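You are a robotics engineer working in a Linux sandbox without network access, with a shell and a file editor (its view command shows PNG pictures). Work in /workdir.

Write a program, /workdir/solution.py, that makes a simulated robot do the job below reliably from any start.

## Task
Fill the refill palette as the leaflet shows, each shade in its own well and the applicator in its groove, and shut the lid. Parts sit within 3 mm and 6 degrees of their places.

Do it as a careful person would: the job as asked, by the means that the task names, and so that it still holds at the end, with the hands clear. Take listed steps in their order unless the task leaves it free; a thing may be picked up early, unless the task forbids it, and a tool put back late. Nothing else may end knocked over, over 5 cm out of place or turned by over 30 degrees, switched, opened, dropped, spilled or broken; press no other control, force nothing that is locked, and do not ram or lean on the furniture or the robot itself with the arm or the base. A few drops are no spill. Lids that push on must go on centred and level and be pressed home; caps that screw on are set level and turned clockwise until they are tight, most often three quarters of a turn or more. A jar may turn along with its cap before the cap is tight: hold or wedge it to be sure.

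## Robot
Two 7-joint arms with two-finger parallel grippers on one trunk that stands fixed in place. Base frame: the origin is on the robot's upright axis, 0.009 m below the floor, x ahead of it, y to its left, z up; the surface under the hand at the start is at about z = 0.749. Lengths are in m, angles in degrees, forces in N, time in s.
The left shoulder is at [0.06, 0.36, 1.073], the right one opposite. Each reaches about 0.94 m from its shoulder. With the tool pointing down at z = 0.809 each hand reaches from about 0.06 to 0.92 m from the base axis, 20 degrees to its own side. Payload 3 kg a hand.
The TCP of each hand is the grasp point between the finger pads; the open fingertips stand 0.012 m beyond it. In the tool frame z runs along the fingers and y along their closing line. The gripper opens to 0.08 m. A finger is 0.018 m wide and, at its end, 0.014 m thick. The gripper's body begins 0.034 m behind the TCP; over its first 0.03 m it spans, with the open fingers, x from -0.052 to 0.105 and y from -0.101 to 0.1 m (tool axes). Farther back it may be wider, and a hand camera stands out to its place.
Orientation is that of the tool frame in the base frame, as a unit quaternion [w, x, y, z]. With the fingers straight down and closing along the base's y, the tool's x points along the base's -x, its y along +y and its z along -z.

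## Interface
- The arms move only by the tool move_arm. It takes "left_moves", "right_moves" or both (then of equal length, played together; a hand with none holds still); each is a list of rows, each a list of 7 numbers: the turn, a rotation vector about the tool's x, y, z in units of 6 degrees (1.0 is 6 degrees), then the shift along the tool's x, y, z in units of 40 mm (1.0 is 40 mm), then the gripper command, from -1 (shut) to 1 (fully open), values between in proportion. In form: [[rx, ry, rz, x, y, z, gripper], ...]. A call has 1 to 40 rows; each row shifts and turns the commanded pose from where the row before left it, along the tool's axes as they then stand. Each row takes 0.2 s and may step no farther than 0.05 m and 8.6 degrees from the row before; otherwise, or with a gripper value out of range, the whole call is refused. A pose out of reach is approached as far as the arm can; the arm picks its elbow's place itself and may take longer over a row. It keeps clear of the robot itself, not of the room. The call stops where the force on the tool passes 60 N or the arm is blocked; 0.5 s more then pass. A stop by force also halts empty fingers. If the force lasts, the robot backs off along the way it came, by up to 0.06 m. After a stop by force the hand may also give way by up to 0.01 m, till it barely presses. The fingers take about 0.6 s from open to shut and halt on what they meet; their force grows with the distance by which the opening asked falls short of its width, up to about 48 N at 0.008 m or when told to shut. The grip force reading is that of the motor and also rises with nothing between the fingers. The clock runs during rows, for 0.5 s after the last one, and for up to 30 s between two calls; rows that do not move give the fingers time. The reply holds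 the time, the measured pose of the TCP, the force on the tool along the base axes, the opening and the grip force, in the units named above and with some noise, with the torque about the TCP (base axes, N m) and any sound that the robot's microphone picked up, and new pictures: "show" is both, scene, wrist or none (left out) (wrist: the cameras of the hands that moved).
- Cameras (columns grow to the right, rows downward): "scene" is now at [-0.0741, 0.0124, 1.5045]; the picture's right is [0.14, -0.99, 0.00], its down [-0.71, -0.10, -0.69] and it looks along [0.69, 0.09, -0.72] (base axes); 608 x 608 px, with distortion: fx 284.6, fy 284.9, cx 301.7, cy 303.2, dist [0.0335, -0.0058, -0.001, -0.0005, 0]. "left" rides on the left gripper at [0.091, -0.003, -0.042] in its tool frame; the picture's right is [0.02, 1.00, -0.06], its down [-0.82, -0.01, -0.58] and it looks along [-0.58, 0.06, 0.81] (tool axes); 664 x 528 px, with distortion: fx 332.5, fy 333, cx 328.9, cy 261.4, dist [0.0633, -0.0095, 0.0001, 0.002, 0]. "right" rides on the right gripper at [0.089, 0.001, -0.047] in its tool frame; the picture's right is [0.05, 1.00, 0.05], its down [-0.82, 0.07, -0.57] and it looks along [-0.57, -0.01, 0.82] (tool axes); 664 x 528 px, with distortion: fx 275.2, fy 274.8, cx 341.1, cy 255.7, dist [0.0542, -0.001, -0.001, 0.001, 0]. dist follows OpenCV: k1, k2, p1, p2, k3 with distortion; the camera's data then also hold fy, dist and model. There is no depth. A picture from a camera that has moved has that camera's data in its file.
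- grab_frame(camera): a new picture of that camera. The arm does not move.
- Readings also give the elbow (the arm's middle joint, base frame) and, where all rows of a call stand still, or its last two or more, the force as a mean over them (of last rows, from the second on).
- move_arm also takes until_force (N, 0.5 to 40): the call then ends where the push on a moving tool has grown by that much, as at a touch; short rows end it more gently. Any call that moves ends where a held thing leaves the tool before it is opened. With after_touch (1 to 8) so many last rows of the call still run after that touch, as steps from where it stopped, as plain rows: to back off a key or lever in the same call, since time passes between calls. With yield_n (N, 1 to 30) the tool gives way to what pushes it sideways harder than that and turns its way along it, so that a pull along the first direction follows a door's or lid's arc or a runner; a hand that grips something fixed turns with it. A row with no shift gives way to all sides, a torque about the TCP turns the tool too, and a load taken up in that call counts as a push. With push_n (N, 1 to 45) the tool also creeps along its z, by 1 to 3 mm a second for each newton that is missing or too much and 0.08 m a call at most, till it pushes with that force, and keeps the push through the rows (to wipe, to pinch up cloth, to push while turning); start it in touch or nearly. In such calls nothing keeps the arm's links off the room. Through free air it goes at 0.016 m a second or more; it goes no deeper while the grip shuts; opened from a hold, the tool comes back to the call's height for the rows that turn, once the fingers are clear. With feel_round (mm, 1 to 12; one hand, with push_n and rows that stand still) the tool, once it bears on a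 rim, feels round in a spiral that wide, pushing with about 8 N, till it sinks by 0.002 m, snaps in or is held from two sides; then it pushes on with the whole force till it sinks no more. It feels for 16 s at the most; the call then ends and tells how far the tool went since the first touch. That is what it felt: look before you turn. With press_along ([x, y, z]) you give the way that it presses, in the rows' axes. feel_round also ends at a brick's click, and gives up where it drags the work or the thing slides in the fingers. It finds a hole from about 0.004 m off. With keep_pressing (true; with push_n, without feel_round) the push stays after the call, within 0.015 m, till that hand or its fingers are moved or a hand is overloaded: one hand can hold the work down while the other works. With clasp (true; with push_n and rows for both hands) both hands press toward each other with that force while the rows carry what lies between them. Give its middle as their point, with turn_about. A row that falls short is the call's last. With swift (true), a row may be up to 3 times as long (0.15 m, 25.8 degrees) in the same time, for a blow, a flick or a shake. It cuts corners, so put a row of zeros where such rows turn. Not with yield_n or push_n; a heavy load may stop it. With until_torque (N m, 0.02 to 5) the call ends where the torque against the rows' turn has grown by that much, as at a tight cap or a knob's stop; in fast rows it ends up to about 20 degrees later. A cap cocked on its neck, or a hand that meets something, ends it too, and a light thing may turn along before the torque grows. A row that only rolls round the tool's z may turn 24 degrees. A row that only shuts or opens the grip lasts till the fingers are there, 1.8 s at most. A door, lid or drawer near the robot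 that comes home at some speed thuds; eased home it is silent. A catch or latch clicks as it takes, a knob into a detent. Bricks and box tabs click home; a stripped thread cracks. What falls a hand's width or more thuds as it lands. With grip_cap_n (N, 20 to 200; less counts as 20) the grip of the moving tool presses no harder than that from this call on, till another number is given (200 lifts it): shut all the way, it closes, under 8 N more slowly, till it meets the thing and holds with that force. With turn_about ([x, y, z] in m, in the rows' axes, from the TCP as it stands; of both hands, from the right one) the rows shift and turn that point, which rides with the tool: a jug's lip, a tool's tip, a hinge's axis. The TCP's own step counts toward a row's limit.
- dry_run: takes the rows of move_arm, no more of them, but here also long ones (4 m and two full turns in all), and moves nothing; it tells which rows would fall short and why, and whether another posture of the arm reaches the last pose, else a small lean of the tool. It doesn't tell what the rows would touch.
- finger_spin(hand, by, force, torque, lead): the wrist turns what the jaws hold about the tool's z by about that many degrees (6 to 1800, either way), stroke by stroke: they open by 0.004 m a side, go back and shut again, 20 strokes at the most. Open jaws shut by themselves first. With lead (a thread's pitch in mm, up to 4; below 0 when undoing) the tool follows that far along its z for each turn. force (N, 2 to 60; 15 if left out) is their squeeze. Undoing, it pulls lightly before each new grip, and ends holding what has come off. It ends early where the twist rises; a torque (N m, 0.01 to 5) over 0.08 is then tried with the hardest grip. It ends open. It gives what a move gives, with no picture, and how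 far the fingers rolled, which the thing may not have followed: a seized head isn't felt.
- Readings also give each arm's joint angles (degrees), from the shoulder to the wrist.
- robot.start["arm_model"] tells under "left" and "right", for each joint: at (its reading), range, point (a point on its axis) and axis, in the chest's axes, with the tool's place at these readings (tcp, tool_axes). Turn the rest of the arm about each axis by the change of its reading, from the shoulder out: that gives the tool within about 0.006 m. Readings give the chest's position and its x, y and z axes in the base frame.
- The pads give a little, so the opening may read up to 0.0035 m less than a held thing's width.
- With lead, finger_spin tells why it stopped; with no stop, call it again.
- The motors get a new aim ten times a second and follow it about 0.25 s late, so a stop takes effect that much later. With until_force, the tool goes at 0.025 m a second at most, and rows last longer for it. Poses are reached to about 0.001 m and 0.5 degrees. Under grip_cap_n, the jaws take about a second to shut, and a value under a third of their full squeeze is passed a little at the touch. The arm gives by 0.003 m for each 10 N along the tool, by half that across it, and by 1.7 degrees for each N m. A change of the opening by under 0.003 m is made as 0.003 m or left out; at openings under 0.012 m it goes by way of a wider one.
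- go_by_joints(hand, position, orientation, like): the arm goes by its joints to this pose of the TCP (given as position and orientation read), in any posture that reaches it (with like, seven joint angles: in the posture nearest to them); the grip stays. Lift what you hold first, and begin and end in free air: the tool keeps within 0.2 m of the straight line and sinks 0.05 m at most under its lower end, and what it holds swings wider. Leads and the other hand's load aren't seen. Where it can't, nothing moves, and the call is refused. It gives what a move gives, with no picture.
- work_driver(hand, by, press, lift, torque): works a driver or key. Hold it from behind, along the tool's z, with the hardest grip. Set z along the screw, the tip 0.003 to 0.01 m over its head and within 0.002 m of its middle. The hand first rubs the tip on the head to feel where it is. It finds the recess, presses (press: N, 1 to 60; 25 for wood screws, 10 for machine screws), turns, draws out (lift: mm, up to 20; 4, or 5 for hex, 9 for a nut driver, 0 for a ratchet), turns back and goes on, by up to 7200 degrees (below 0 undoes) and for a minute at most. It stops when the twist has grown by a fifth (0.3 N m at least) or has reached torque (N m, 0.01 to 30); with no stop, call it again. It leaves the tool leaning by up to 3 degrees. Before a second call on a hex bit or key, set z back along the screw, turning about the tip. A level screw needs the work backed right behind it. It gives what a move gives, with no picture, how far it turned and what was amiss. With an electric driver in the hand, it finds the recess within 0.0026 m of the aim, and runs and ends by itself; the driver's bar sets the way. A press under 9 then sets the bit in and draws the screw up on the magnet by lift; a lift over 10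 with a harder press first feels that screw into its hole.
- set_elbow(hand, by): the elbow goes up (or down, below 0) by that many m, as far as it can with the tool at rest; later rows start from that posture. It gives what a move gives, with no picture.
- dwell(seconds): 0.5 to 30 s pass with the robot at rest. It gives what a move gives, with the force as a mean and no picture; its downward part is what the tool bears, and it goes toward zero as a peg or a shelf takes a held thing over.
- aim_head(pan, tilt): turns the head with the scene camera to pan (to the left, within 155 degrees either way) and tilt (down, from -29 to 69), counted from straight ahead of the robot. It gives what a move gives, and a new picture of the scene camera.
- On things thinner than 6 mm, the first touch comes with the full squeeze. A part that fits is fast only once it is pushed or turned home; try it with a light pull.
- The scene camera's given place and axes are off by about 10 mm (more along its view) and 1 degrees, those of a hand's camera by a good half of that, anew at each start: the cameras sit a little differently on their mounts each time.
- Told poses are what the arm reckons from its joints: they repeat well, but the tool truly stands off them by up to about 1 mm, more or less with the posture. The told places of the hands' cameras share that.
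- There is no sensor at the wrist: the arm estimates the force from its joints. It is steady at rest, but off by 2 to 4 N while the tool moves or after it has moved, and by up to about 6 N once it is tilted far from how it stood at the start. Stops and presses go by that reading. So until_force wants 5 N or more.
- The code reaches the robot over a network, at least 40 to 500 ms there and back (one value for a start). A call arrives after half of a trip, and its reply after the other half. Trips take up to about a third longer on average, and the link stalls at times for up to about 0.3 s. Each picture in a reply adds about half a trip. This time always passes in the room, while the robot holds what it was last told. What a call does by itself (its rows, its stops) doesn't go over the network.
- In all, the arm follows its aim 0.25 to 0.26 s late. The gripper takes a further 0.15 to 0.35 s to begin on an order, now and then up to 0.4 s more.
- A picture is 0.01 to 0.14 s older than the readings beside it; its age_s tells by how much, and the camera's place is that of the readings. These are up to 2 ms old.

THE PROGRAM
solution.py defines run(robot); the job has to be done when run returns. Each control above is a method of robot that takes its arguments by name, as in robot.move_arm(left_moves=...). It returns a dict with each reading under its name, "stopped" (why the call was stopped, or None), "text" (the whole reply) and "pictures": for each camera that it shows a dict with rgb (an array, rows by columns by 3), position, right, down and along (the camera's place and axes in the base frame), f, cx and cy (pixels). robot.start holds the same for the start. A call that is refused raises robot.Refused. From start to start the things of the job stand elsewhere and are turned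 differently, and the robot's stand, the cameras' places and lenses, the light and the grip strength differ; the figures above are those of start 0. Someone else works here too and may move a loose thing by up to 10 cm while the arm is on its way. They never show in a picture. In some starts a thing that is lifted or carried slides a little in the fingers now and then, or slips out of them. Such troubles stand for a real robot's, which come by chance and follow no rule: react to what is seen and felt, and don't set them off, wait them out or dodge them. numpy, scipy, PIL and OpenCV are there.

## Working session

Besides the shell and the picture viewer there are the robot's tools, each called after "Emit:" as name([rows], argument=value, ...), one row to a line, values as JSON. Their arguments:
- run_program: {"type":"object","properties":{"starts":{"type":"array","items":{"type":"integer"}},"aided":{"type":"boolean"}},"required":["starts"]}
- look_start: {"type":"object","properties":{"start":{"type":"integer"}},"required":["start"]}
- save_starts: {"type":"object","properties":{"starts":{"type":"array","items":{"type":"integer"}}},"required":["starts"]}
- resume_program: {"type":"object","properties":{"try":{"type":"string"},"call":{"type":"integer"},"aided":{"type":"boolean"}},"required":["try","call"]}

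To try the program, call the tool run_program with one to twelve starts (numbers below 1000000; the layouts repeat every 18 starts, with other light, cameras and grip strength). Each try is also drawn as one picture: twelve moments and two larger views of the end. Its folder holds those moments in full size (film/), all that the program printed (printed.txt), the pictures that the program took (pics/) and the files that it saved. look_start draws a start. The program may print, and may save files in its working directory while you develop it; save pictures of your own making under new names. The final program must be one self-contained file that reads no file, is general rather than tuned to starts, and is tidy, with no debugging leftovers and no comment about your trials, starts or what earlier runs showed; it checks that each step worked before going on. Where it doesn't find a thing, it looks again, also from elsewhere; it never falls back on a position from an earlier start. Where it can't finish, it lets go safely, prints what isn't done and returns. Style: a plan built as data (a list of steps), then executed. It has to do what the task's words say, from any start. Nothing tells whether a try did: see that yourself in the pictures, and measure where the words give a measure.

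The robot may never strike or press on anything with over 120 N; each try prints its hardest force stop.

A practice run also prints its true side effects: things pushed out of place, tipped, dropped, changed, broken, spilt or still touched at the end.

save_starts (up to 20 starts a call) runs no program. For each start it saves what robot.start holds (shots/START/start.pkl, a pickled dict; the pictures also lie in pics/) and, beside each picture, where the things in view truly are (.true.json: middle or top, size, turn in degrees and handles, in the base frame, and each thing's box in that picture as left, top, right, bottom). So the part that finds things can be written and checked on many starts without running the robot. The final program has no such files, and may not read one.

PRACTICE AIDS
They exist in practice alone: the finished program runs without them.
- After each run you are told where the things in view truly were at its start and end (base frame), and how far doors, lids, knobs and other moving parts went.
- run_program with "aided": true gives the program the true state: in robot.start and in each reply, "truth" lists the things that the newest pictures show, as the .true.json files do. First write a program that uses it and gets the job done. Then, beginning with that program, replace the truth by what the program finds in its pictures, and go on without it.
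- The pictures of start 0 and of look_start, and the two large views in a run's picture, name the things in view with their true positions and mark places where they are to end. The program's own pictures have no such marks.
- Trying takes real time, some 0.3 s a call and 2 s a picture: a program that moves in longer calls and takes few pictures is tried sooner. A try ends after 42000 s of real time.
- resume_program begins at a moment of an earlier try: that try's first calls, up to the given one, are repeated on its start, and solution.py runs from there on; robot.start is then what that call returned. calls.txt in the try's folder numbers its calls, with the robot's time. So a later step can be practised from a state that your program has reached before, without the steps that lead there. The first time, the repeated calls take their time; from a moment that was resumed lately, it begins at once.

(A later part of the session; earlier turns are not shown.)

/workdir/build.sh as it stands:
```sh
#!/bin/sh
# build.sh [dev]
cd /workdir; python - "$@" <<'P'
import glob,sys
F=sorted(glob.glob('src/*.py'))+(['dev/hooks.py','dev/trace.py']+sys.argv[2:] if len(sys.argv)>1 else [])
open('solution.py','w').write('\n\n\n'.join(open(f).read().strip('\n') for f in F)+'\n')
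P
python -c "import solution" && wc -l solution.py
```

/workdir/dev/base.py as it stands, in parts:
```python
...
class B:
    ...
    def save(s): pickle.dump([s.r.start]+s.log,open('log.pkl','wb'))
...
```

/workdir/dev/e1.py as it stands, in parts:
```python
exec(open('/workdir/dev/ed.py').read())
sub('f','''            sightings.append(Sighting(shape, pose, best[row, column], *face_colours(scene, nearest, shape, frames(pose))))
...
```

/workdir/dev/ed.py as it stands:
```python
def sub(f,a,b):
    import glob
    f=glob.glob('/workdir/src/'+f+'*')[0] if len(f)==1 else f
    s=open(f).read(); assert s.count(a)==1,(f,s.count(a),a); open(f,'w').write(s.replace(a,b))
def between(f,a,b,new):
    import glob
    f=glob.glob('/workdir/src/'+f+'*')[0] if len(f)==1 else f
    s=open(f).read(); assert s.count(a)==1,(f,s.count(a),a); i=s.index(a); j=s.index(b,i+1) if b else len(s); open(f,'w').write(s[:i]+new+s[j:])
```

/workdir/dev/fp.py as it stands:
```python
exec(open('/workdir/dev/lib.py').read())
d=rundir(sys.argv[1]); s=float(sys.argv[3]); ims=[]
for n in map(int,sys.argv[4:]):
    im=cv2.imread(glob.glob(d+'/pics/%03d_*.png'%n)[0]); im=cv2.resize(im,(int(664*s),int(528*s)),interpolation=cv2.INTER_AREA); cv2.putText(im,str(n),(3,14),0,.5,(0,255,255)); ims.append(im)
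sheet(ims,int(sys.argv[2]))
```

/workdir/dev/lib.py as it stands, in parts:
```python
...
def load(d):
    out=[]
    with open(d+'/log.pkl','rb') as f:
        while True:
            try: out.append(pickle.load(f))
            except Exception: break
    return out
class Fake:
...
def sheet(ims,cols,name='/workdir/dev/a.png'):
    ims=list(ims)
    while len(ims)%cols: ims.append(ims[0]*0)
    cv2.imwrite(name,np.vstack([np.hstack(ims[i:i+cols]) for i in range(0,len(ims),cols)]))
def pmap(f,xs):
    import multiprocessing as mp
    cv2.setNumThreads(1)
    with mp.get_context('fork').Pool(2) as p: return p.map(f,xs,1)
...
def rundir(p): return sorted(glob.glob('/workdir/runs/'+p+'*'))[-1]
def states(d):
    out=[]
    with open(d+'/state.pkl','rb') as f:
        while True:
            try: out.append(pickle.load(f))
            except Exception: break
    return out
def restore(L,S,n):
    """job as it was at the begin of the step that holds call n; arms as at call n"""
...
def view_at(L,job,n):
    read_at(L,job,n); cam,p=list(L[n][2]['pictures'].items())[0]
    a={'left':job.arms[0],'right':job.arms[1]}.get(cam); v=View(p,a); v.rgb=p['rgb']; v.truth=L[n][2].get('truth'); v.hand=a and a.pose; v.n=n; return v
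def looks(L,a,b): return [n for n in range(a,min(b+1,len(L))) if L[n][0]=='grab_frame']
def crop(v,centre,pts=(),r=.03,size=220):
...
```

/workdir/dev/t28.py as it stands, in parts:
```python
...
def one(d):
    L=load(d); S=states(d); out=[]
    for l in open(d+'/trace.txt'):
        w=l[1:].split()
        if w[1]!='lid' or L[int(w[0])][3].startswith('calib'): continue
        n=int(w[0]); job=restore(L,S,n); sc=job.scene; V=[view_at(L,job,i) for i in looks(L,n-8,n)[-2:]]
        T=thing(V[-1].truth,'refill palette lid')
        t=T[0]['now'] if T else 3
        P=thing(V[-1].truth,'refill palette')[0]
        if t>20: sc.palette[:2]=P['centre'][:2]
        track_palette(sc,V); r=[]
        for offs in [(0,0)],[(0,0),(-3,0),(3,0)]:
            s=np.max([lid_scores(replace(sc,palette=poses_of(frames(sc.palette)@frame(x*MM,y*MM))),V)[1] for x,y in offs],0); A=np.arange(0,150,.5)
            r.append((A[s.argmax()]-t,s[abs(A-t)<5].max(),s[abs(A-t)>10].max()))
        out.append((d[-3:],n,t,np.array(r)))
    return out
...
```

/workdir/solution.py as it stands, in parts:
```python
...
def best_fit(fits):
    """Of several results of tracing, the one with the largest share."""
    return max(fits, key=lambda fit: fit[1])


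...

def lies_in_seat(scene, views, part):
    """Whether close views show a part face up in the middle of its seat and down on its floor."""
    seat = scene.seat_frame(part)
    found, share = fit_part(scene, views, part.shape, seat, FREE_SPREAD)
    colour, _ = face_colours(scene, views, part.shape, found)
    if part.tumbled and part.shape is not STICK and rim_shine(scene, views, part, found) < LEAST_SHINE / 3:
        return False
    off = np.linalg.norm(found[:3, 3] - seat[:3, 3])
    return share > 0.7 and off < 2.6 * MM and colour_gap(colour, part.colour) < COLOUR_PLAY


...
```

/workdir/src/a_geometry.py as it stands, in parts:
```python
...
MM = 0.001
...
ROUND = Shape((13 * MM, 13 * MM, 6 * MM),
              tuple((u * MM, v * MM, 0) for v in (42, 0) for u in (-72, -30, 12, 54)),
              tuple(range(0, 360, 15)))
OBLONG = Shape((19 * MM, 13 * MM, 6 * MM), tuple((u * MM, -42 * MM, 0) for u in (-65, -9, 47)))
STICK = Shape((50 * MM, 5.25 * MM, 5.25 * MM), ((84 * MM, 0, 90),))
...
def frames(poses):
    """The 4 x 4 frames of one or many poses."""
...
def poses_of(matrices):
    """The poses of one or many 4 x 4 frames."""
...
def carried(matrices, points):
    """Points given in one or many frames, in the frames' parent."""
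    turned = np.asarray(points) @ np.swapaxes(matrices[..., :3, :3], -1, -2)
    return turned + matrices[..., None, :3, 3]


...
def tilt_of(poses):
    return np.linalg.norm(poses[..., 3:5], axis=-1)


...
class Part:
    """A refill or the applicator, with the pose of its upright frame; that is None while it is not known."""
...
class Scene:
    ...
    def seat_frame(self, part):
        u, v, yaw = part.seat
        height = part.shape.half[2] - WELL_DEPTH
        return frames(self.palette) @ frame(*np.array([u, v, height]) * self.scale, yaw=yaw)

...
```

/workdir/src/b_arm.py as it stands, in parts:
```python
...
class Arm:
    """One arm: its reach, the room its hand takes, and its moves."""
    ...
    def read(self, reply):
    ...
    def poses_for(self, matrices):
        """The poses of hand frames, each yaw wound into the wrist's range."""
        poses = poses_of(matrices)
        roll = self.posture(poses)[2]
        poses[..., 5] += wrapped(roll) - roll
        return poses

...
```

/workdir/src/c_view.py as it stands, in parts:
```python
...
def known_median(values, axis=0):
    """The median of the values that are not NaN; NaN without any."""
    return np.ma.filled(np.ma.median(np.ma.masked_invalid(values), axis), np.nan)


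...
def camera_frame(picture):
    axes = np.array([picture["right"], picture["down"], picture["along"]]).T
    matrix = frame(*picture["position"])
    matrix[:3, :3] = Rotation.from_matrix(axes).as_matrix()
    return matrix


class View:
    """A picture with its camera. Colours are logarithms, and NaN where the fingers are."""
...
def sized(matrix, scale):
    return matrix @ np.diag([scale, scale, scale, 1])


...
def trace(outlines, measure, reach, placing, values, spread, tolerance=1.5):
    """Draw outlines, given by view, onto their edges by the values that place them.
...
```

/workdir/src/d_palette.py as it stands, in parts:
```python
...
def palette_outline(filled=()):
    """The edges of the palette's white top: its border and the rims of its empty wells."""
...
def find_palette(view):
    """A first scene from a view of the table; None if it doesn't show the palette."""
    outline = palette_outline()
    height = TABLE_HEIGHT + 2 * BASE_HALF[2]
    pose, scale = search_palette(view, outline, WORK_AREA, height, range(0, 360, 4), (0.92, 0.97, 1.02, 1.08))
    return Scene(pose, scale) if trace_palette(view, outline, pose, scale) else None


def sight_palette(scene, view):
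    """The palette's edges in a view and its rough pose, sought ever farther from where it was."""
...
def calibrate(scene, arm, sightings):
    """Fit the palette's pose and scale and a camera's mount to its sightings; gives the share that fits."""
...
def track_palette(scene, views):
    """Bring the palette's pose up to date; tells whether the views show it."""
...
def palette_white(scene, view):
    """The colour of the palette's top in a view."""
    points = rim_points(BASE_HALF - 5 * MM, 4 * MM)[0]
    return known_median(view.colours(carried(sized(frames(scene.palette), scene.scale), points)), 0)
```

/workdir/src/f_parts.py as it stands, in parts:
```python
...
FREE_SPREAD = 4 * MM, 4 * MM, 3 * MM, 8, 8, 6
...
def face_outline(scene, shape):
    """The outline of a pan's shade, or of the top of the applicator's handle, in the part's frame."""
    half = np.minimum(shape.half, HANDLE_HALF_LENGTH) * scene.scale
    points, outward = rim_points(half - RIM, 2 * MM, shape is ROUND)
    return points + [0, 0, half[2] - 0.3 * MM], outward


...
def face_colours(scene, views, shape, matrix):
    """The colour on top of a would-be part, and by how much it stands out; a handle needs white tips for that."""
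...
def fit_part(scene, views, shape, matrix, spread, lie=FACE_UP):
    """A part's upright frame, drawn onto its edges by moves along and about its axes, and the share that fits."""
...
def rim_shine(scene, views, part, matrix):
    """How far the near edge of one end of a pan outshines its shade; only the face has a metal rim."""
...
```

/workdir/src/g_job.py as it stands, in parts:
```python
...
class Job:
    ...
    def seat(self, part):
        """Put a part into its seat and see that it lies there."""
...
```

View /workdir/dev/a.png

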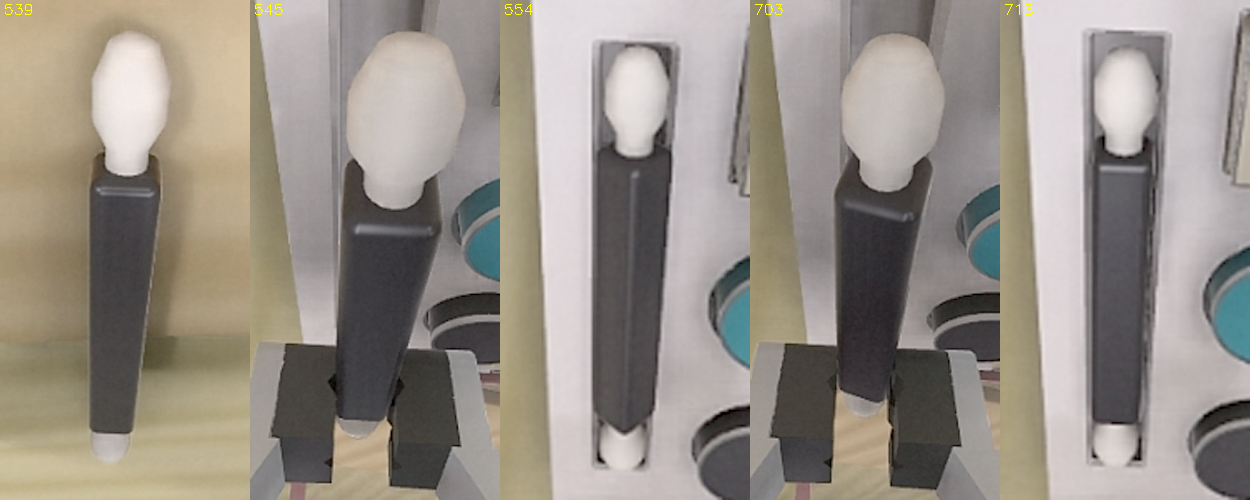

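Emit:
run_program(starts=[192,193,194,195,196,197])

```text
start 192: the program ran to its end; ended at 1284 s after 670 calls; force stops 0; side effects: none; picture: runs/049_start192/film.png
truly, at the start (base frame, m): refill palette middle [0.652, -0.038, 0.739], turned -92.0 degrees; eyeshadow refill middle [0.706, -0.176, 0.744], turned 103.0 degrees; eyeshadow refill middle [0.551, 0.227, 0.739], turned 143.0 degrees; eyeshadow refill middle [0.669, 0.262, 0.744], turned -126.0 degrees; eyeshadow refill middle [0.878, -0.113, 0.739], turned -13.0 degrees; eyeshadow refill middle [0.869, -0.195, 0.744], turned -146.0 degrees; eyeshadow refill middle [0.817, 0.182, 0.744], turned -8.0 degrees; eyeshadow refill middle [0.643, 0.117, 0.739], turned -47.0 degrees; eyeshadow refill middle [0.83, -0.251, 0.744], turned -44.0 degrees; bronzer refill middle [0.803, 0.252, 0.744], turned -58.0 degrees; blush refill middle [0.769, -0.166, 0.744], turned -136.0 degrees; highlighter refill middle [0.71, 0.196, 0.744], turned -6.0 degrees; applicator middle [0.766, -0.249, 0.744], turned -159.0 degrees; shade board middle [0.711, 0.207, 0.735], turned -91.0 degrees; refill palette lid middle [0.784, -0.043, 0.783], turned to 140.0 degrees (shut 0.0, open 140.0); shade board middle [0.775, -0.227, 0.735], turned -80.0 degrees
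truly, at the end (base frame, m): refill palette middle [0.649, -0.034, 0.739], turned -93.0 degrees; eyeshadow refill middle [0.695, 0.037, 0.745], turned 101.0 degrees; eyeshadow refill middle [0.693, -0.006, 0.745], turned 142.0 degrees; eyeshadow refill middle [0.691, -0.048, 0.745], turned -130.0 degrees; eyeshadow refill middle [0.688, -0.09, 0.745], turned -107.0 degrees; eyeshadow refill middle [0.653, 0.038, 0.745], turned -148.0 degrees; eyeshadow refill middle [0.651, -0.003, 0.745], turned -10.0 degrees; eyeshadow refill middle [0.648, -0.046, 0.745], turned -50.0 degrees; eyeshadow refill middle [0.646, -0.088, 0.745], turned -47.0 degrees; bronzer refill middle [0.61, 0.034, 0.745], turned -93.0 degrees; blush refill middle [0.607, -0.023, 0.745], turned 87.0 degrees; highlighter refill middle [0.604, -0.079, 0.745], turned 87.0 degrees; applicator middle [0.643, -0.119, 0.744], turned 87.0 degrees
truly, parts that move: refill palette lid turns from 0 (shut) to 140 (open) degrees: 140 at the start, -0 to 140 on the way, -0 at the end
seat eyeshadow 2: it is no longer where it was
seat applicator: stopped in row 10 (right hand): the held thing left the tool
The palette is filled and its lid is shut.

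start 193: the program ran to its end; ended at 845 s after 522 calls; force stops 0; side effects: none; picture: runs/049_start193/film.png
truly, at the start (base frame, m): refill palette middle [0.669, 0.025, 0.742], turned -87.0 degrees; eyeshadow refill middle [0.573, -0.125, 0.742], turned 96.0 degrees; eyeshadow refill middle [0.613, 0.319, 0.742], turned 176.0 degrees; eyeshadow refill middle [0.814, 0.15, 0.742], turned -103.0 degrees; eyeshadow refill middle [0.79, 0.259, 0.747], turned -63.0 degrees; eyeshadow refill middle [0.749, 0.296, 0.747], turned -177.0 degrees; eyeshadow refill middle [0.836, -0.165, 0.747], turned -43.0 degrees; eyeshadow refill middle [0.708, -0.114, 0.747], turned 82.0 degrees; eyeshadow refill middle [0.803, -0.1, 0.747], turned -105.0 degrees; highlighter refill middle [0.645, -0.125, 0.747], turned 47.0 degrees; blush refill middle [0.621, 0.185, 0.747], turned 44.0 degrees; bronzer refill middle [0.69, 0.254, 0.747], turned -48.0 degrees; applicator middle [0.616, -0.216, 0.747], turned 136.0 degrees; shade board middle [0.712, 0.247, 0.739], turned -84.0 degrees; shade board middle [0.726, -0.16, 0.739], turned -89.0 degrees; refill palette lid middle [0.796, 0.031, 0.785], turned to 140.0 degrees (shut 0.0, open 140.0)
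truly, at the end (base frame, m): refill palette middle [0.666, 0.02, 0.742], turned -87.0 degrees; eyeshadow refill middle [0.703, 0.093, 0.747], turned 99.0 degrees; eyeshadow refill middle [0.705, 0.051, 0.747], turned 179.0 degrees; eyeshadow refill middle [0.707, 0.011, 0.747], turned -85.0 degrees; eyeshadow refill middle [0.709, -0.03, 0.747], turned -59.0 degrees; eyeshadow refill middle [0.662, 0.09, 0.747], turned -173.0 degrees; eyeshadow refill middle [0.664, 0.049, 0.747], turned -32.0 degrees; eyeshadow refill middle [0.666, 0.009, 0.747], turned 70.0 degrees; eyeshadow refill middle [0.668, -0.032, 0.747], turned -116.0 degrees; highlighter refill middle [0.621, 0.081, 0.747], turned 93.0 degrees; blush refill middle [0.624, 0.027, 0.747], turned 93.0 degrees; bronzer refill middle [0.627, -0.027, 0.747], turned -87.0 degrees; applicator middle [0.669, -0.061, 0.747], turned 93.0 degrees
truly, parts that move: refill palette lid turns from 0 (shut) to 140 (open) degrees: 140 at the start, 0 to 140 on the way, -0 at the end
The palette is filled and its lid is shut.

start 194: the program ran to its end; ended at 1044 s after 580 calls; force stops 0; side effects: none; picture: runs/049_start194/film.png
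truly, at the start (base frame, m): refill palette middle [0.68, -0.085, 0.75], turned -67.0 degrees; eyeshadow refill middle [0.728, 0.218, 0.756], turned 105.0 degrees; eyeshadow refill middle [0.846, -0.191, 0.756], turned -114.0 degrees; eyeshadow refill middle [0.732, -0.281, 0.756], turned 81.0 degrees; eyeshadow refill middle [0.616, -0.214, 0.75], turned 146.0 degrees; eyeshadow refill middle [0.554, 0.119, 0.756], turned -7.0 degrees; eyeshadow refill middle [0.796, 0.115, 0.75], turned 7.0 degrees; eyeshadow refill middle [0.658, -0.286, 0.756], turned 50.0 degrees; eyeshadow refill middle [0.634, 0.062, 0.756], turned 119.0 degrees; bronzer refill middle [0.766, 0.249, 0.756], turned -96.0 degrees; blush refill middle [0.72, 0.11, 0.756], turned -156.0 degrees; highlighter refill middle [0.766, -0.231, 0.756], turned -154.0 degrees; applicator middle [0.825, -0.273, 0.755], turned 109.0 degrees; shade board middle [0.675, 0.146, 0.747], turned -59.0 degrees; shade board middle [0.75, -0.274, 0.747], turned -64.0 degrees; refill palette lid middle [0.804, -0.031, 0.796], turned to 140.0 degrees (shut 0.0, open 140.0)
truly, at the end (base frame, m): refill palette middle [0.652, -0.096, 0.75], turned -68.0 degrees; eyeshadow refill middle [0.663, -0.01, 0.756], turned 72.0 degrees; eyeshadow refill middle [0.68, -0.05, 0.756], turned -106.0 degrees; eyeshadow refill middle [0.696, -0.091, 0.756], turned 87.0 degrees; eyeshadow refill middle [0.713, -0.131, 0.756], turned 137.0 degrees; eyeshadow refill middle [0.624, -0.027, 0.756], turned -1.0 degrees; eyeshadow refill middle [0.64, -0.067, 0.756], turned -16.0 degrees; eyeshadow refill middle [0.656, -0.107, 0.756], turned 41.0 degrees; eyeshadow refill middle [0.673, -0.147, 0.756], turned 127.0 degrees;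 bronzer refill middle [0.585, -0.05, 0.756], turned -68.0 degrees; blush refill middle [0.607, -0.104, 0.756], turned 112.0 degrees; highlighter refill middle [0.629, -0.157, 0.756], turned 112.0 degrees; applicator middle [0.685, -0.175, 0.755], turned 112.0 degrees
truly, parts that move: refill palette lid turns from 0 (shut) to 140 (open) degrees: 140 at the start, -0 to 140 on the way, -0 at the end
seat eyeshadow 1: stopped in row 1 (left hand): the held thing left the tool
The palette is filled and its lid is shut.

start 195: the program ran to its end; ended at 1750 s after 904 calls; force stops 0; side effects: none; picture: runs/049_start195/film.png
truly, at the start (base frame, m): refill palette middle [0.634, 0.143, 0.742], turned 82.0 degrees; eyeshadow refill middle [0.656, -0.121, 0.748], turned -11.0 degrees; eyeshadow refill middle [0.713, 0.518, 0.742], turned -143.0 degrees; eyeshadow refill middle [0.724, -0.125, 0.748], turned -5.0 degrees; eyeshadow refill middle [0.778, 0.309, 0.748], turned -21.0 degrees; eyeshadow refill middle [0.797, 0.241, 0.742], turned 144.0 degrees; eyeshadow refill middle [0.664, 0.011, 0.742], turned -27.0 degrees; eyeshadow refill middle [0.597, 0.016, 0.742], turned -47.0 degrees; eyeshadow refill middle [0.859, 0.228, 0.742], turned 160.0 degrees; highlighter refill middle [0.737, -0.038, 0.748], turned 166.0 degrees; blush refill middle [0.656, 0.29, 0.748], turned 95.0 degrees; bronzer refill middle [0.908, 0.383, 0.742], turned 170.0 degrees; applicator middle [0.768, -0.151, 0.747], turned 25.0 degrees; refill palette lid middle [0.508, 0.16, 0.785], turned to 140.0 degrees (shut 0.0, open 140.0); shade board middle [0.663, -0.086, 0.739], turned -101.0 degrees; shade board middle [0.74, 0.354, 0.739], turned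 -88.0 degrees
truly, at the end (base frame, m): refill palette middle [0.632, 0.151, 0.742], turned 83.0 degrees; eyeshadow refill middle [0.583, 0.086, 0.748], turned -12.0 degrees; eyeshadow refill middle [0.588, 0.127, 0.748], turned 118.0 degrees; eyeshadow refill middle [0.593, 0.167, 0.748], turned 110.0 degrees; eyeshadow refill middle [0.597, 0.207, 0.748], turned 74.0 degrees; eyeshadow refill middle [0.623, 0.082, 0.748], turned 138.0 degrees; eyeshadow refill middle [0.628, 0.122, 0.748], turned -19.0 degrees; eyeshadow refill middle [0.633, 0.162, 0.748], turned -39.0 degrees; eyeshadow refill middle [0.638, 0.203, 0.748], turned 140.0 degrees; highlighter refill middle [0.665, 0.083, 0.748], turned 83.0 degrees; blush refill middle [0.671, 0.137, 0.748], turned 83.0 degrees; bronzer refill middle [0.678, 0.191, 0.748], turned 83.0 degrees; applicator middle [0.642, 0.231, 0.747], turned 83.0 degrees
truly, parts that move: refill palette lid turns from 0 (shut) to 140 (open) degrees: 140 at the start, 140 to 140 on the way, 140 at the end
seat eyeshadow 2: eyeshadow 2 is no longer where it was
seat eyeshadow 4: eyeshadow 4 does not lie flat in its seat
seat eyeshadow 4: eyeshadow 4 does not lie flat in its seat
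check filling: eyeshadow 1 does not lie flat in its seat
check filling: eyeshadow 4 does not lie flat in its seat
seat eyeshadow 4: eyeshadow 4 does not lie flat in its seat
seat eyeshadow 4: eyeshadow 4 does not lie flat in its seat
seat eyeshadow 4: eyeshadow 4 does not lie flat in its seat
seat eyeshadow 4: eyeshadow 4 does not lie flat in its seat
seat eyeshadow 4: eyeshadow 4 does not lie flat in its seat
seat eyeshadow 4: eyeshadow 4 does not lie flat in its seat
Not done: the lid is not shut; not seated: eyeshadow 4.

start 196: the program ran to its end; ended at 1072 s after 597 calls; force stops 0; side effects: none; picture: runs/049_start196/film.png
truly, at the start (base frame, m): refill palette middle [0.605, -0.219, 0.746], turned -111.0 degrees; eyeshadow refill middle [0.674, -0.051, 0.752], turned -109.0 degrees; eyeshadow refill middle [0.709, -0.425, 0.752], turned -36.0 degrees; eyeshadow refill middle [0.575, -0.451, 0.752], turned 140.0 degrees; eyeshadow refill middle [0.498, -0.439, 0.752], turned 26.0 degrees; eyeshadow refill middle [0.73, -0.034, 0.752], turned -162.0 degrees; eyeshadow refill middle [0.637, 0.065, 0.752], turned -148.0 degrees; eyeshadow refill middle [0.611, -0.381, 0.752], turned 57.0 degrees; eyeshadow refill middle [0.792, 0.043, 0.752], turned 160.0 degrees; bronzer refill middle [0.732, 0.081, 0.752], turned 173.0 degrees; blush refill middle [0.838, -0.016, 0.752], turned 45.0 degrees; highlighter refill middle [0.676, -0.404, 0.752], turned 68.0 degrees; applicator middle [0.754, -0.476, 0.749], turned -118.0 degrees; shade board middle [0.617, -0.418, 0.743], turned -94.0 degrees; shade board middle [0.73, 0.013, 0.743], turned -91.0 degrees; refill palette lid middle [0.724, -0.264, 0.789], turned to 140.0 degrees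 (shut 0.0, open 140.0)
truly, at the end (base frame, m): refill palette middle [0.6, -0.217, 0.746], turned -112.0 degrees; eyeshadow refill middle [0.663, -0.167, 0.752], turned -147.0 degrees; eyeshadow refill middle [0.648, -0.205, 0.752], turned -147.0 degrees; eyeshadow refill middle [0.633, -0.243, 0.752], turned 145.0 degrees; eyeshadow refill middle [0.618, -0.281, 0.752], turned 20.0 degrees; eyeshadow refill middle [0.625, -0.152, 0.752], turned -146.0 degrees; eyeshadow refill middle [0.611, -0.19, 0.752], turned -155.0 degrees; eyeshadow refill middle [0.596, -0.228, 0.752], turned 65.0 degrees; eyeshadow refill middle [0.581, -0.266, 0.752], turned 138.0 degrees; bronzer refill middle [0.585, -0.143, 0.752], turned -112.0 degrees; blush refill middle [0.565, -0.194, 0.752], turned 68.0 degrees; highlighter refill middle [0.545, -0.244, 0.752], turned 68.0 degrees; applicator middle [0.57, -0.293, 0.751], turned -112.0 degrees; shade board middle [0.617, -0.418, 0.743], turned -94.0 degrees
truly, parts that move: refill palette lid turns from 0 (shut) to 140 (open) degrees: 140 at the start, -0 to 140 on the way, -0 at the end
seat oblong refill 1: stopped in row 5 (left hand): the held thing left the tool
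seat oblong refill 2: there is no room to take it
seat oblong refill 3: stopped in row 1 (right hand): the held thing left the tool
The palette is filled and its lid is shut.

start 197: the program ran to its end; ended at 913 s after 514 calls; force stops 0; side effects: none; picture: runs/049_start197/film.png
truly, at the start (base frame, m): refill palette middle [0.658, 0.127, 0.747], turned -93.0 degrees; eyeshadow refill middle [0.746, -0.141, 0.753], turned -64.0 degrees; eyeshadow refill middle [0.53, 0.435, 0.747], turned 71.0 degrees; eyeshadow refill middle [0.719, 0.403, 0.753], turned 138.0 degrees; eyeshadow refill middle [0.646, -0.167, 0.753], turned -145.0 degrees; eyeshadow refill middle [0.55, 0.314, 0.753], turned 127.0 degrees; eyeshadow refill middle [0.574, -0.024, 0.747], turned 104.0 degrees; eyeshadow refill middle [0.761, 0.337, 0.753], turned -84.0 degrees; eyeshadow refill middle [0.825, -0.088, 0.753], turned 69.0 degrees; highlighter refill middle [0.778, 0.288, 0.753], turned 112.0 degrees; blush refill middle [0.651, 0.275, 0.753], turned 44.0 degrees; bronzer refill middle [0.704, -0.054, 0.753], turned 170.0 degrees; applicator middle [0.807, -0.153, 0.752], turned -157.0 degrees; shade board middle [0.713, -0.105, 0.744], turned -95.0 degrees; shade board middle [0.659, 0.335, 0.744], turned -84.0 degrees; refill palette lid middle [0.792, 0.121, 0.793], turned to 140.0 degrees (shut 0.0, open 140.0)
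truly, at the end (base frame, m): refill palette middle [0.656, 0.133, 0.747], turned -95.0 degrees; eyeshadow refill middle [0.705, 0.202, 0.754], turned -84.0 degrees; eyeshadow refill middle [0.701, 0.16, 0.754], turned 66.0 degrees; eyeshadow refill middle [0.698, 0.117, 0.754], turned 133.0 degrees; eyeshadow refill middle [0.694, 0.074, 0.754], turned -151.0 degrees; eyeshadow refill middle [0.663, 0.207, 0.754], turned 122.0 degrees; eyeshadow refill middle [0.659, 0.164, 0.754], turned 101.0 degrees; eyeshadow refill middle [0.655, 0.12, 0.754], turned -89.0 degrees; eyeshadow refill middle [0.652, 0.078, 0.754], turned 79.0 degrees; highlighter refill middle [0.619, 0.203, 0.754], turned 85.0 degrees; blush refill middle [0.615, 0.145, 0.754], turned 85.0 degrees; bronzer refill middle [0.61, 0.089, 0.754], turned -95.0 degrees; applicator middle [0.648, 0.047, 0.753], turned 85.0 degrees
truly, parts that move: refill palette lid turns from 0 (shut) to 140 (open) degrees: 140 at the start, -0 to 140 on the way, -0 at the end
The palette is filled and its lid is shut.
```

```bash
cd /workdir; ls runs/049_start195/pics | grep png | tail -24 | sed 's/.png//; s/_left/L/; s/_right/R/' | tr '\n' ' '; echo; ls runs/049_start195/pics | grep png | head -20 | sed 's/.png//; s/_left/L/; s/_right/R/' | tr '\n' ' '; python dev/fp.py 049_start195 3 0.65 $(ls runs/049_start195/pics | grep png | tail -3 | cut -d_ -f1 | sed 's/^0*//'); sed -n 100,112p dev/lib.py | cut -c1-250; sed -n '/^def track_palette/,/^def /p' src/d_palette.py; sed -n '/^def rim_shine/,/^def /p' src/f_parts.py
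```

```text
857L 880L 882L 884L 888L 890L 892L 898L 904L 906L 908L 917L 919L 921L 924L 926L 928L 931L 937L 940L 942L 955L 957L 959L 
000L 000R 000_scene 005L 011R 015_scene 019L 022L 024L 027L 030L 034L 038L 045R 047R 050R 052R 055R 058R 061R         a=A.get(f.split('_')[-1][:-4])
        if a: a.pose=a.poses_for(camera_frame(p)@np.linalg.inv(a.camera)); a.opening=.08
        v=View(p,a); v.rgb=p['rgb']; v.n=n; return v
    return A,V
def track_palette(scene, views):
    """Bring the palette's pose up to date; tells whether the views show it."""
    outline = palette_outline([part.seat for part in scene.parts if part.seated])

    def fit(guess):
        return trace(dict.fromkeys(views, outline), drop_in_light, 3 * MM,
                     lambda trial: sized(frames(trial), scene.scale),
                     guess, [5 * MM, 5 * MM, 0, 0, 0, 3], tolerance=2.5)[:2]

    fits = [fit(scene.palette)]
    if fits[0][1] < 0.8:
        fits += [fit(guess) for _, guess in (sight_palette(scene, view) for view in views) if guess is not None]
    pose, share = best_fit(fits)
    if share > 0.6:
        scene.palette = pose
    return share > 0.6


def lid_angle(scene, views):
def rim_shine(scene, views, part, matrix):
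    """How far the near edge of one end of a pan outshines its shade; only the face has a metal rim."""
    points, outward = face_outline(scene, part.shape)
    channel, shines = part.colour.argmin(), []
    for view in views:
        sight = unit(within(matrix, view.camera[:3, 3]) - points)
        steps = np.linspace(-3.5, 3.5, 29) * MM / view.pixel_size(matrix)
        light = view.profiles(*view.across(matrix, (points, outward)), steps)[..., channel]
        ridge = light[:, 8:-8].max(1) - np.maximum(light[:, :5].max(1), light[:, -5:].max(1))
        ridge = ridge[np.isfinite(ridge) & ((sight * outward).sum(1) > 0.15) & (sight[:, 2] > 0.15)]
        if len(ridge) > 5:
            shines.append(np.percentile(ridge, 80))
    return np.mean(shines) / max(-part.colour[channel], 0.2) if shines else LEAST_SHINE


def measure_lying(scene, views, part):
```

View /workdir/dev/a.png

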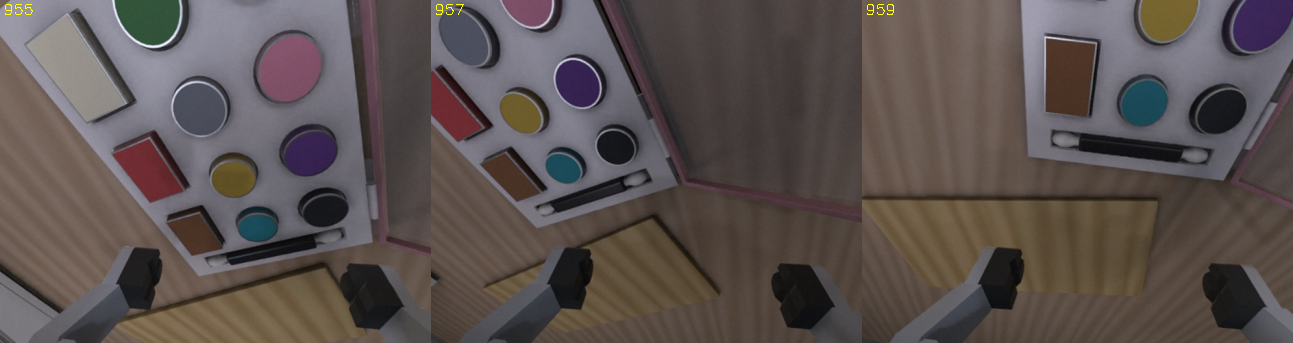

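Emit:
save_starts(starts=[195])

```text
shots/195: start.pkl, pics/000_scene.true.json, pics/000_right.true.json, pics/000_left.true.json
```

```bash
cd /workdir; cmp solution.py data/solution_048.py && echo same; sed -n '/^def calibrate/,/^def /p' src/d_palette.py; sed -n '/^def first_change/,/^def /p' src/c_view.py; grep -n "WELL_MARGIN" src/*.py | head -3
```

```text
same
def calibrate(scene, arm, sightings):
    """Fit the palette's pose and scale and a camera's mount to its sightings; gives the share that fits."""
    def misses(values):
        matrix = sized(frames(values[:6]), values[6])
        return np.concatenate([edges.misses(matrix, edges.view.told @ frames(values[7:])) for edges in sightings])

    start = np.array([*scene.palette, scene.scale, *np.zeros(6)])
    spread = np.array([0.03, 0.03, 0 if scene.height_felt else 0.01, 0, 0, 5, 0.1, *MOUNT_SPREAD])
    values = adjusted(misses, adjusted(lambda trial: misses(trial) / 10, start, spread), spread)
    scene.palette, scene.scale, arm.mount = values[:6], values[6], values[7:]
    return (np.abs(misses(values)) < 1.5).mean()


def track_palette(scene, views):
def first_change(profiles):
    change = np.tanh(colour_gap(profiles, profiles[:, :4].mean(1, keepdims=True)) / 0.8)
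    return (change[:, 12:-4] - change[:, 4:-12]) / 2


@dataclass
class Edges:
    """Points of an outline with the pixels where they were found, out of so many in view."""
    view: View
    points: np.ndarray
    pixels: np.ndarray
    normals: np.ndarray
    in_view: int

    def misses(self, matrix, camera=None):
        """By how much the outline in this frame misses its edges: in pixels, or close up in half mm."""
        pixels = self.view.project(carried(matrix, self.points), camera)
        return np.nan_to_num(((pixels - self.pixels) * self.normals).sum(-1), nan=50)


def sized(matrix, scale):
src/d_palette.py:5:WELL_MARGIN = 1.3 * MM
src/d_palette.py:28:        points, outward = rim_points(np.add(shape.half, WELL_MARGIN), 4 * MM, shape is ROUND)
src/g_job.py:6:NUDGES = np.array([(0, 0, 0), (0, -1, 0), (0, 1, 0), (-1, 0, 0), (1, 0, 0), (0, 0, 0)]) * WELL_MARGIN
```

```bash
cd /workdir; cat > dev/t54.py <<'E'
exec(open('/workdir/dev/lib.py').read())
import json
np.set_printoptions(precision=1,suppress=True,linewidth=200)
st=pickle.load(open('shots/195/start.pkl','rb')); A={n:Arm(Fake(st),n) for n in('left','right')}
def V(n):
    f=glob.glob('runs/049_start195/pics/%03d_*.png'%n)[0]; p=json.load(open(f[:-3]+'json')); p['rgb']=cv2.imread(f)[...,::-1]
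    a=A.get(f.split('_')[-1][:-4]); a.pose=a.poses_for(camera_frame(p)@np.linalg.inv(a.camera)); a.opening=.08
    v=View(p,a); v.rgb=p['rgb']; v.n=n; return v
sc=find_palette(V(5))
for kind,shape in ("eyeshadow",ROUND),("oblong",OBLONG): sc.parts+=[Part(f"{kind} {n}",shape,s) for n,s in enumerate(shape.seats,1)]
sc.parts.append(Part("applicator",STICK,STICK.seats[0]))
a=A['left']; S=[]
for g in (19,22,24),(27,30):
    S+=filter(None,[sight_palette(sc,V(n))[0] for n in g]); calibrate(sc,a,S)
sc.palette[2]=.7478; sc.height_felt=True; print(calibrate(sc,a,S),sc.scale)
a.white=known_median([palette_white(sc,e.view) for e in S])
for p in sc.parts: p.seated=True; p.pose=poses_of(sc.seat_frame(p))
p=sc.parts[3]; p.seated=False; p.colour=np.array([-1.6]*3)
K=np.array([1e3]*3+[1]*3)
if __name__=='__main__':
  ims=[]
  for g in (880,882,884),(888,890,892),(917,919,921),(924,926,928),(955,957,959):
    W=[V(n) for n in g]; sc.palette[[0,1,5]]=.632,.151,83; ok=track_palette(sc,W); seat=sc.seat_frame(p)
    found,share=fit_part(sc,W,p.shape,seat,FREE_SPREAD); col=face_colours(sc,W,p.shape,found)[0]
    print(g,ok,(sc.palette*K)[[0,1,5]],round(share,2),poses_of(np.linalg.inv(seat)@found)*K,col,round(rim_shine(sc,W,p,found),2))
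    if g[0] in(917,955): ims+=[crop(v,seat[:3,3],[carried(seat,face_outline(sc,ROUND)[0]),carried(found,face_outline(sc,ROUND)[0])],.022,210) for v in W]
  sheet(ims,6)
E
python dev/t54.py
```

```text
0.9336734693877551 0.9730460383771783
(880, 882, 884) True [632.7 149.8  82.7] 0.97 [ 0.3  1.3  2.3  4.2 -0.9  0. ] [-1.7 -1.6 -1.6] 0.66
(888, 890, 892) True [632.7 149.2  82.8] 0.94 [ 0.3  1.1  2.5  2.5  1.1 -0. ] [-1.6 -1.5 -1.5] 0.69
(917, 919, 921) True [632.2 150.2  83.1] 0.92 [ 0.4  1.6  2.5  2.7  0.6 -0. ] [-1.6 -1.5 -1.5] 0.71
(924, 926, 928) True [632.1 150.5  83.3] 0.88 [-0.5  1.1  1.9  0.3  4.3 -0. ] [-1.6 -1.6 -1.5] 0.63
(955, 957, 959) True [631.9 151.3  83.4] 0.89 [-1.   0.8  2.6  0.9  0.1 -0. ] [-1.6 -1.6 -1.5] 0.62
```

View /workdir/dev/a.png

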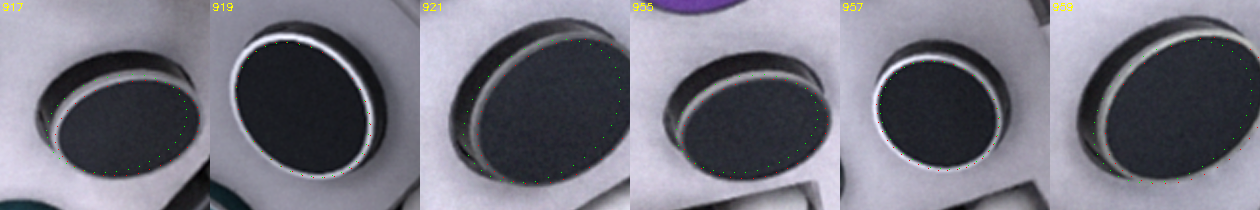

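```bash
cd /workdir; cat > dev/t55.py <<'E'
__n=__name__; __name__='x'; exec(open('/workdir/dev/t54.py').read()); __name__=__n
def freez(scene,views):
    outline = palette_outline([part.seat for part in scene.parts if part.seated])
    return trace(dict.fromkeys(views, outline), drop_in_light, 3 * MM, lambda t: sized(frames(t), scene.scale), scene.palette, [5*MM,5*MM,4*MM,0,0,3], tolerance=2.5)[0]
def both(sc,W,p):
    track_palette(sc,W); out=[]
    for s in sc,replace(sc,palette=freez(sc,W)):
        seat=s.seat_frame(p); found,share=fit_part(s,W,p.shape,seat,FREE_SPREAD); r=np.linalg.inv(seat)@found
        pts=face_outline(s,p.shape)[0]; top=(carried(r,pts)-pts)[:,2].max()
        out+=[np.hypot(*r[:2,3])*1e3,r[2,3]*1e3,np.linalg.norm(r[:3,3])*1e3,top*1e3,tilt_of(poses_of(r))]
    return out
for g in (880,882,884),(917,919,921),(924,926,928),(955,957,959):
    W=[V(n) for n in g]; sc.palette[[0,1,5]]=.632,.151,83
    print(np.array(both(sc,W,p)),'teal',np.array(both(sc,W,sc.parts[7]))[[1,6]])
def one(d):
    d=rundir(d); L=load(d); S=states(d); out=[]
    for l in open(d+'/trace.txt'):
        if 'inseat' not in l: continue
        n=int(l[1:].split()[0]); true=np.array(l.split('true')[1].strip(' []\n').split(),float)
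        job=restore(L,S,n); part=[p for p in job.scene.parts if job.step=='seat '+p.name]
        if not part: continue
        W=[view_at(L,job,k) for k in looks(L,n-12,n)[-3:]]
        nxt=[s for s in S if s['n']>=n][0]; job.scene.palette=nxt['scene']['palette'].copy()
        out.append([[ROUND,OBLONG,STICK].index(part[0].shape),true[2],abs(true[4]),*both(job.scene,W,part[0])])
    return out
runs=[os.path.dirname(f).split('/')[-1] for f in sorted(glob.glob('runs/03[159]*/log.pkl')+glob.glob('runs/02[359]*/log.pkl'))]
R=np.array(sum(pmap(one,runs),[])); np.save('data/inseat.npy',R)
good=(np.abs(R[:,1])<1.3)
for k in range(3):
    G=R[good&(R[:,0]==k)][:,3:]; print(k,len(G)); print(' mean',G.mean(0)); print(' sd  ',G.std(0)); print(' max ',G.max(0))
print(R[~good])
E
time python dev/t55.py
```

```text
0.9336734693877551 0.9730460383771783
[1.3 2.3 2.7 3.2 4.3 0.6 1.1 1.2 2.  4.4] teal [2.1 0.8]
[1.7 2.5 3.  3.  2.7 1.1 1.2 1.6 1.8 2.7] teal [2.3 1.1]
[1.2 1.9 2.2 2.8 4.3 0.5 0.4 0.7 1.3 4.5] teal [2.3 0.9]
[1.3 2.6 2.9 2.8 0.9 0.7 0.9 1.2 1.5 2.7] teal [2.4 1. ]
0 200
 mean [0.5 0.6 0.9 1.4 3.9 0.5 0.2 0.6 1.  3.9]
 sd   [0.3 0.5 0.4 0.7 2.3 0.2 0.4 0.3 0.5 2.3]
 max  [ 1.6  1.9  2.1  4.  11.5  1.4  1.2  1.6  2.7 12.1]
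1 74
 mean [ 0.5  0.3  0.8  1.   2.5  0.5 -0.1  0.6  0.6  2.5]
 sd   [0.3 0.5 0.4 0.6 1.  0.2 0.4 0.2 0.4 1. ]
 max  [1.6 1.6 2.2 2.8 5.  1.1 0.6 1.3 1.9 4.9]
2 24
 mean [ 0.6  0.2  0.8  1.   1.5  0.5 -0.2  0.6  0.7  1.5]
 sd   [0.3 0.5 0.3 0.7 0.3 0.3 0.3 0.3 0.4 0.3]
 max  [1.1 1.3 1.4 2.4 2.2 0.9 0.3 1.2 1.4 2.2]
[[ 1.   3.2 10.   2.1  3.6  4.2  7.6 12.   2.6  3.   3.9  7.1 12.1]]
real	1m31.499s
user	2m36.314s
sys	0m3.424s
```

```bash
cd /workdir; python - <<'E'
exec(open('dev/ed.py').read())
between('d','def track_palette(scene, views):','def lid_angle','''def fit_palette(scene, views, guess, height_spread=0.0):
    """The palette's pose, drawn from a guess onto its edges, and the share of them that fits."""
    outline = palette_outline([part.seat for part in scene.parts if part.seated])
    return trace(dict.fromkeys(views, outline), drop_in_light, 3 * MM,
                 lambda trial: sized(frames(trial), scene.scale),
                 guess, [5 * MM, 5 * MM, height_spread, 0, 0, 3], tolerance=2.5)[:2]


def track_palette(scene, views):
    """Bring the palette's pose up to date; tells whether the views show it."""
    fits = [fit_palette(scene, views, scene.palette)]
    if fits[0][1] < 0.8:
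        guesses = [sight_palette(scene, view)[1] for view in views]
        fits += [fit_palette(scene, views, guess) for guess in guesses if guess is not None]
    pose, share = best_fit(fits)
    if share > 0.6:
        scene.palette = pose
    return share > 0.6


def as_seen_in(scene, views):
    """The scene with the palette as high as these views make it, so that it shares their error with its parts."""
    pose, share = fit_palette(scene, views, scene.palette, 4 * MM)
    return replace(scene, palette=pose) if share > 0.6 else scene


''')
sub('g','lies_in_seat(scene, views, part)','lies_in_seat(as_seen_in(scene, views), views, part)')
E
grep -c "def fit_palette" src/*.py; ./build.sh; awk 'length>120' solution.py | wc -l; cp solution.py data/solution_050.py
cat > /tmp/q.py <<'E'
__name__='x'; exec(open('/workdir/dev/t54.py').read())
for g in (880,882,884),(888,890,892),(917,919,921),(924,926,928),(955,957,959):
    W=[V(n) for n in g]; sc.palette[[0,1,5]]=.632,.151,83; print(track_palette(sc,W),lies_in_seat(sc,W,p),lies_in_seat(as_seen_in(sc,W),W,p),end=' | ')
E
python /tmp/q.py
```

```text
src/a_geometry.py:0
src/b_arm.py:0
src/c_view.py:0
src/d_palette.py:1
src/e_leaflet.py:0
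src/f_parts.py:0
src/g_job.py:0
1974 solution.py
0
0.9336734693877551 0.9730460383771783
True False True | True False True | True False True | True True True | True False True | 
```

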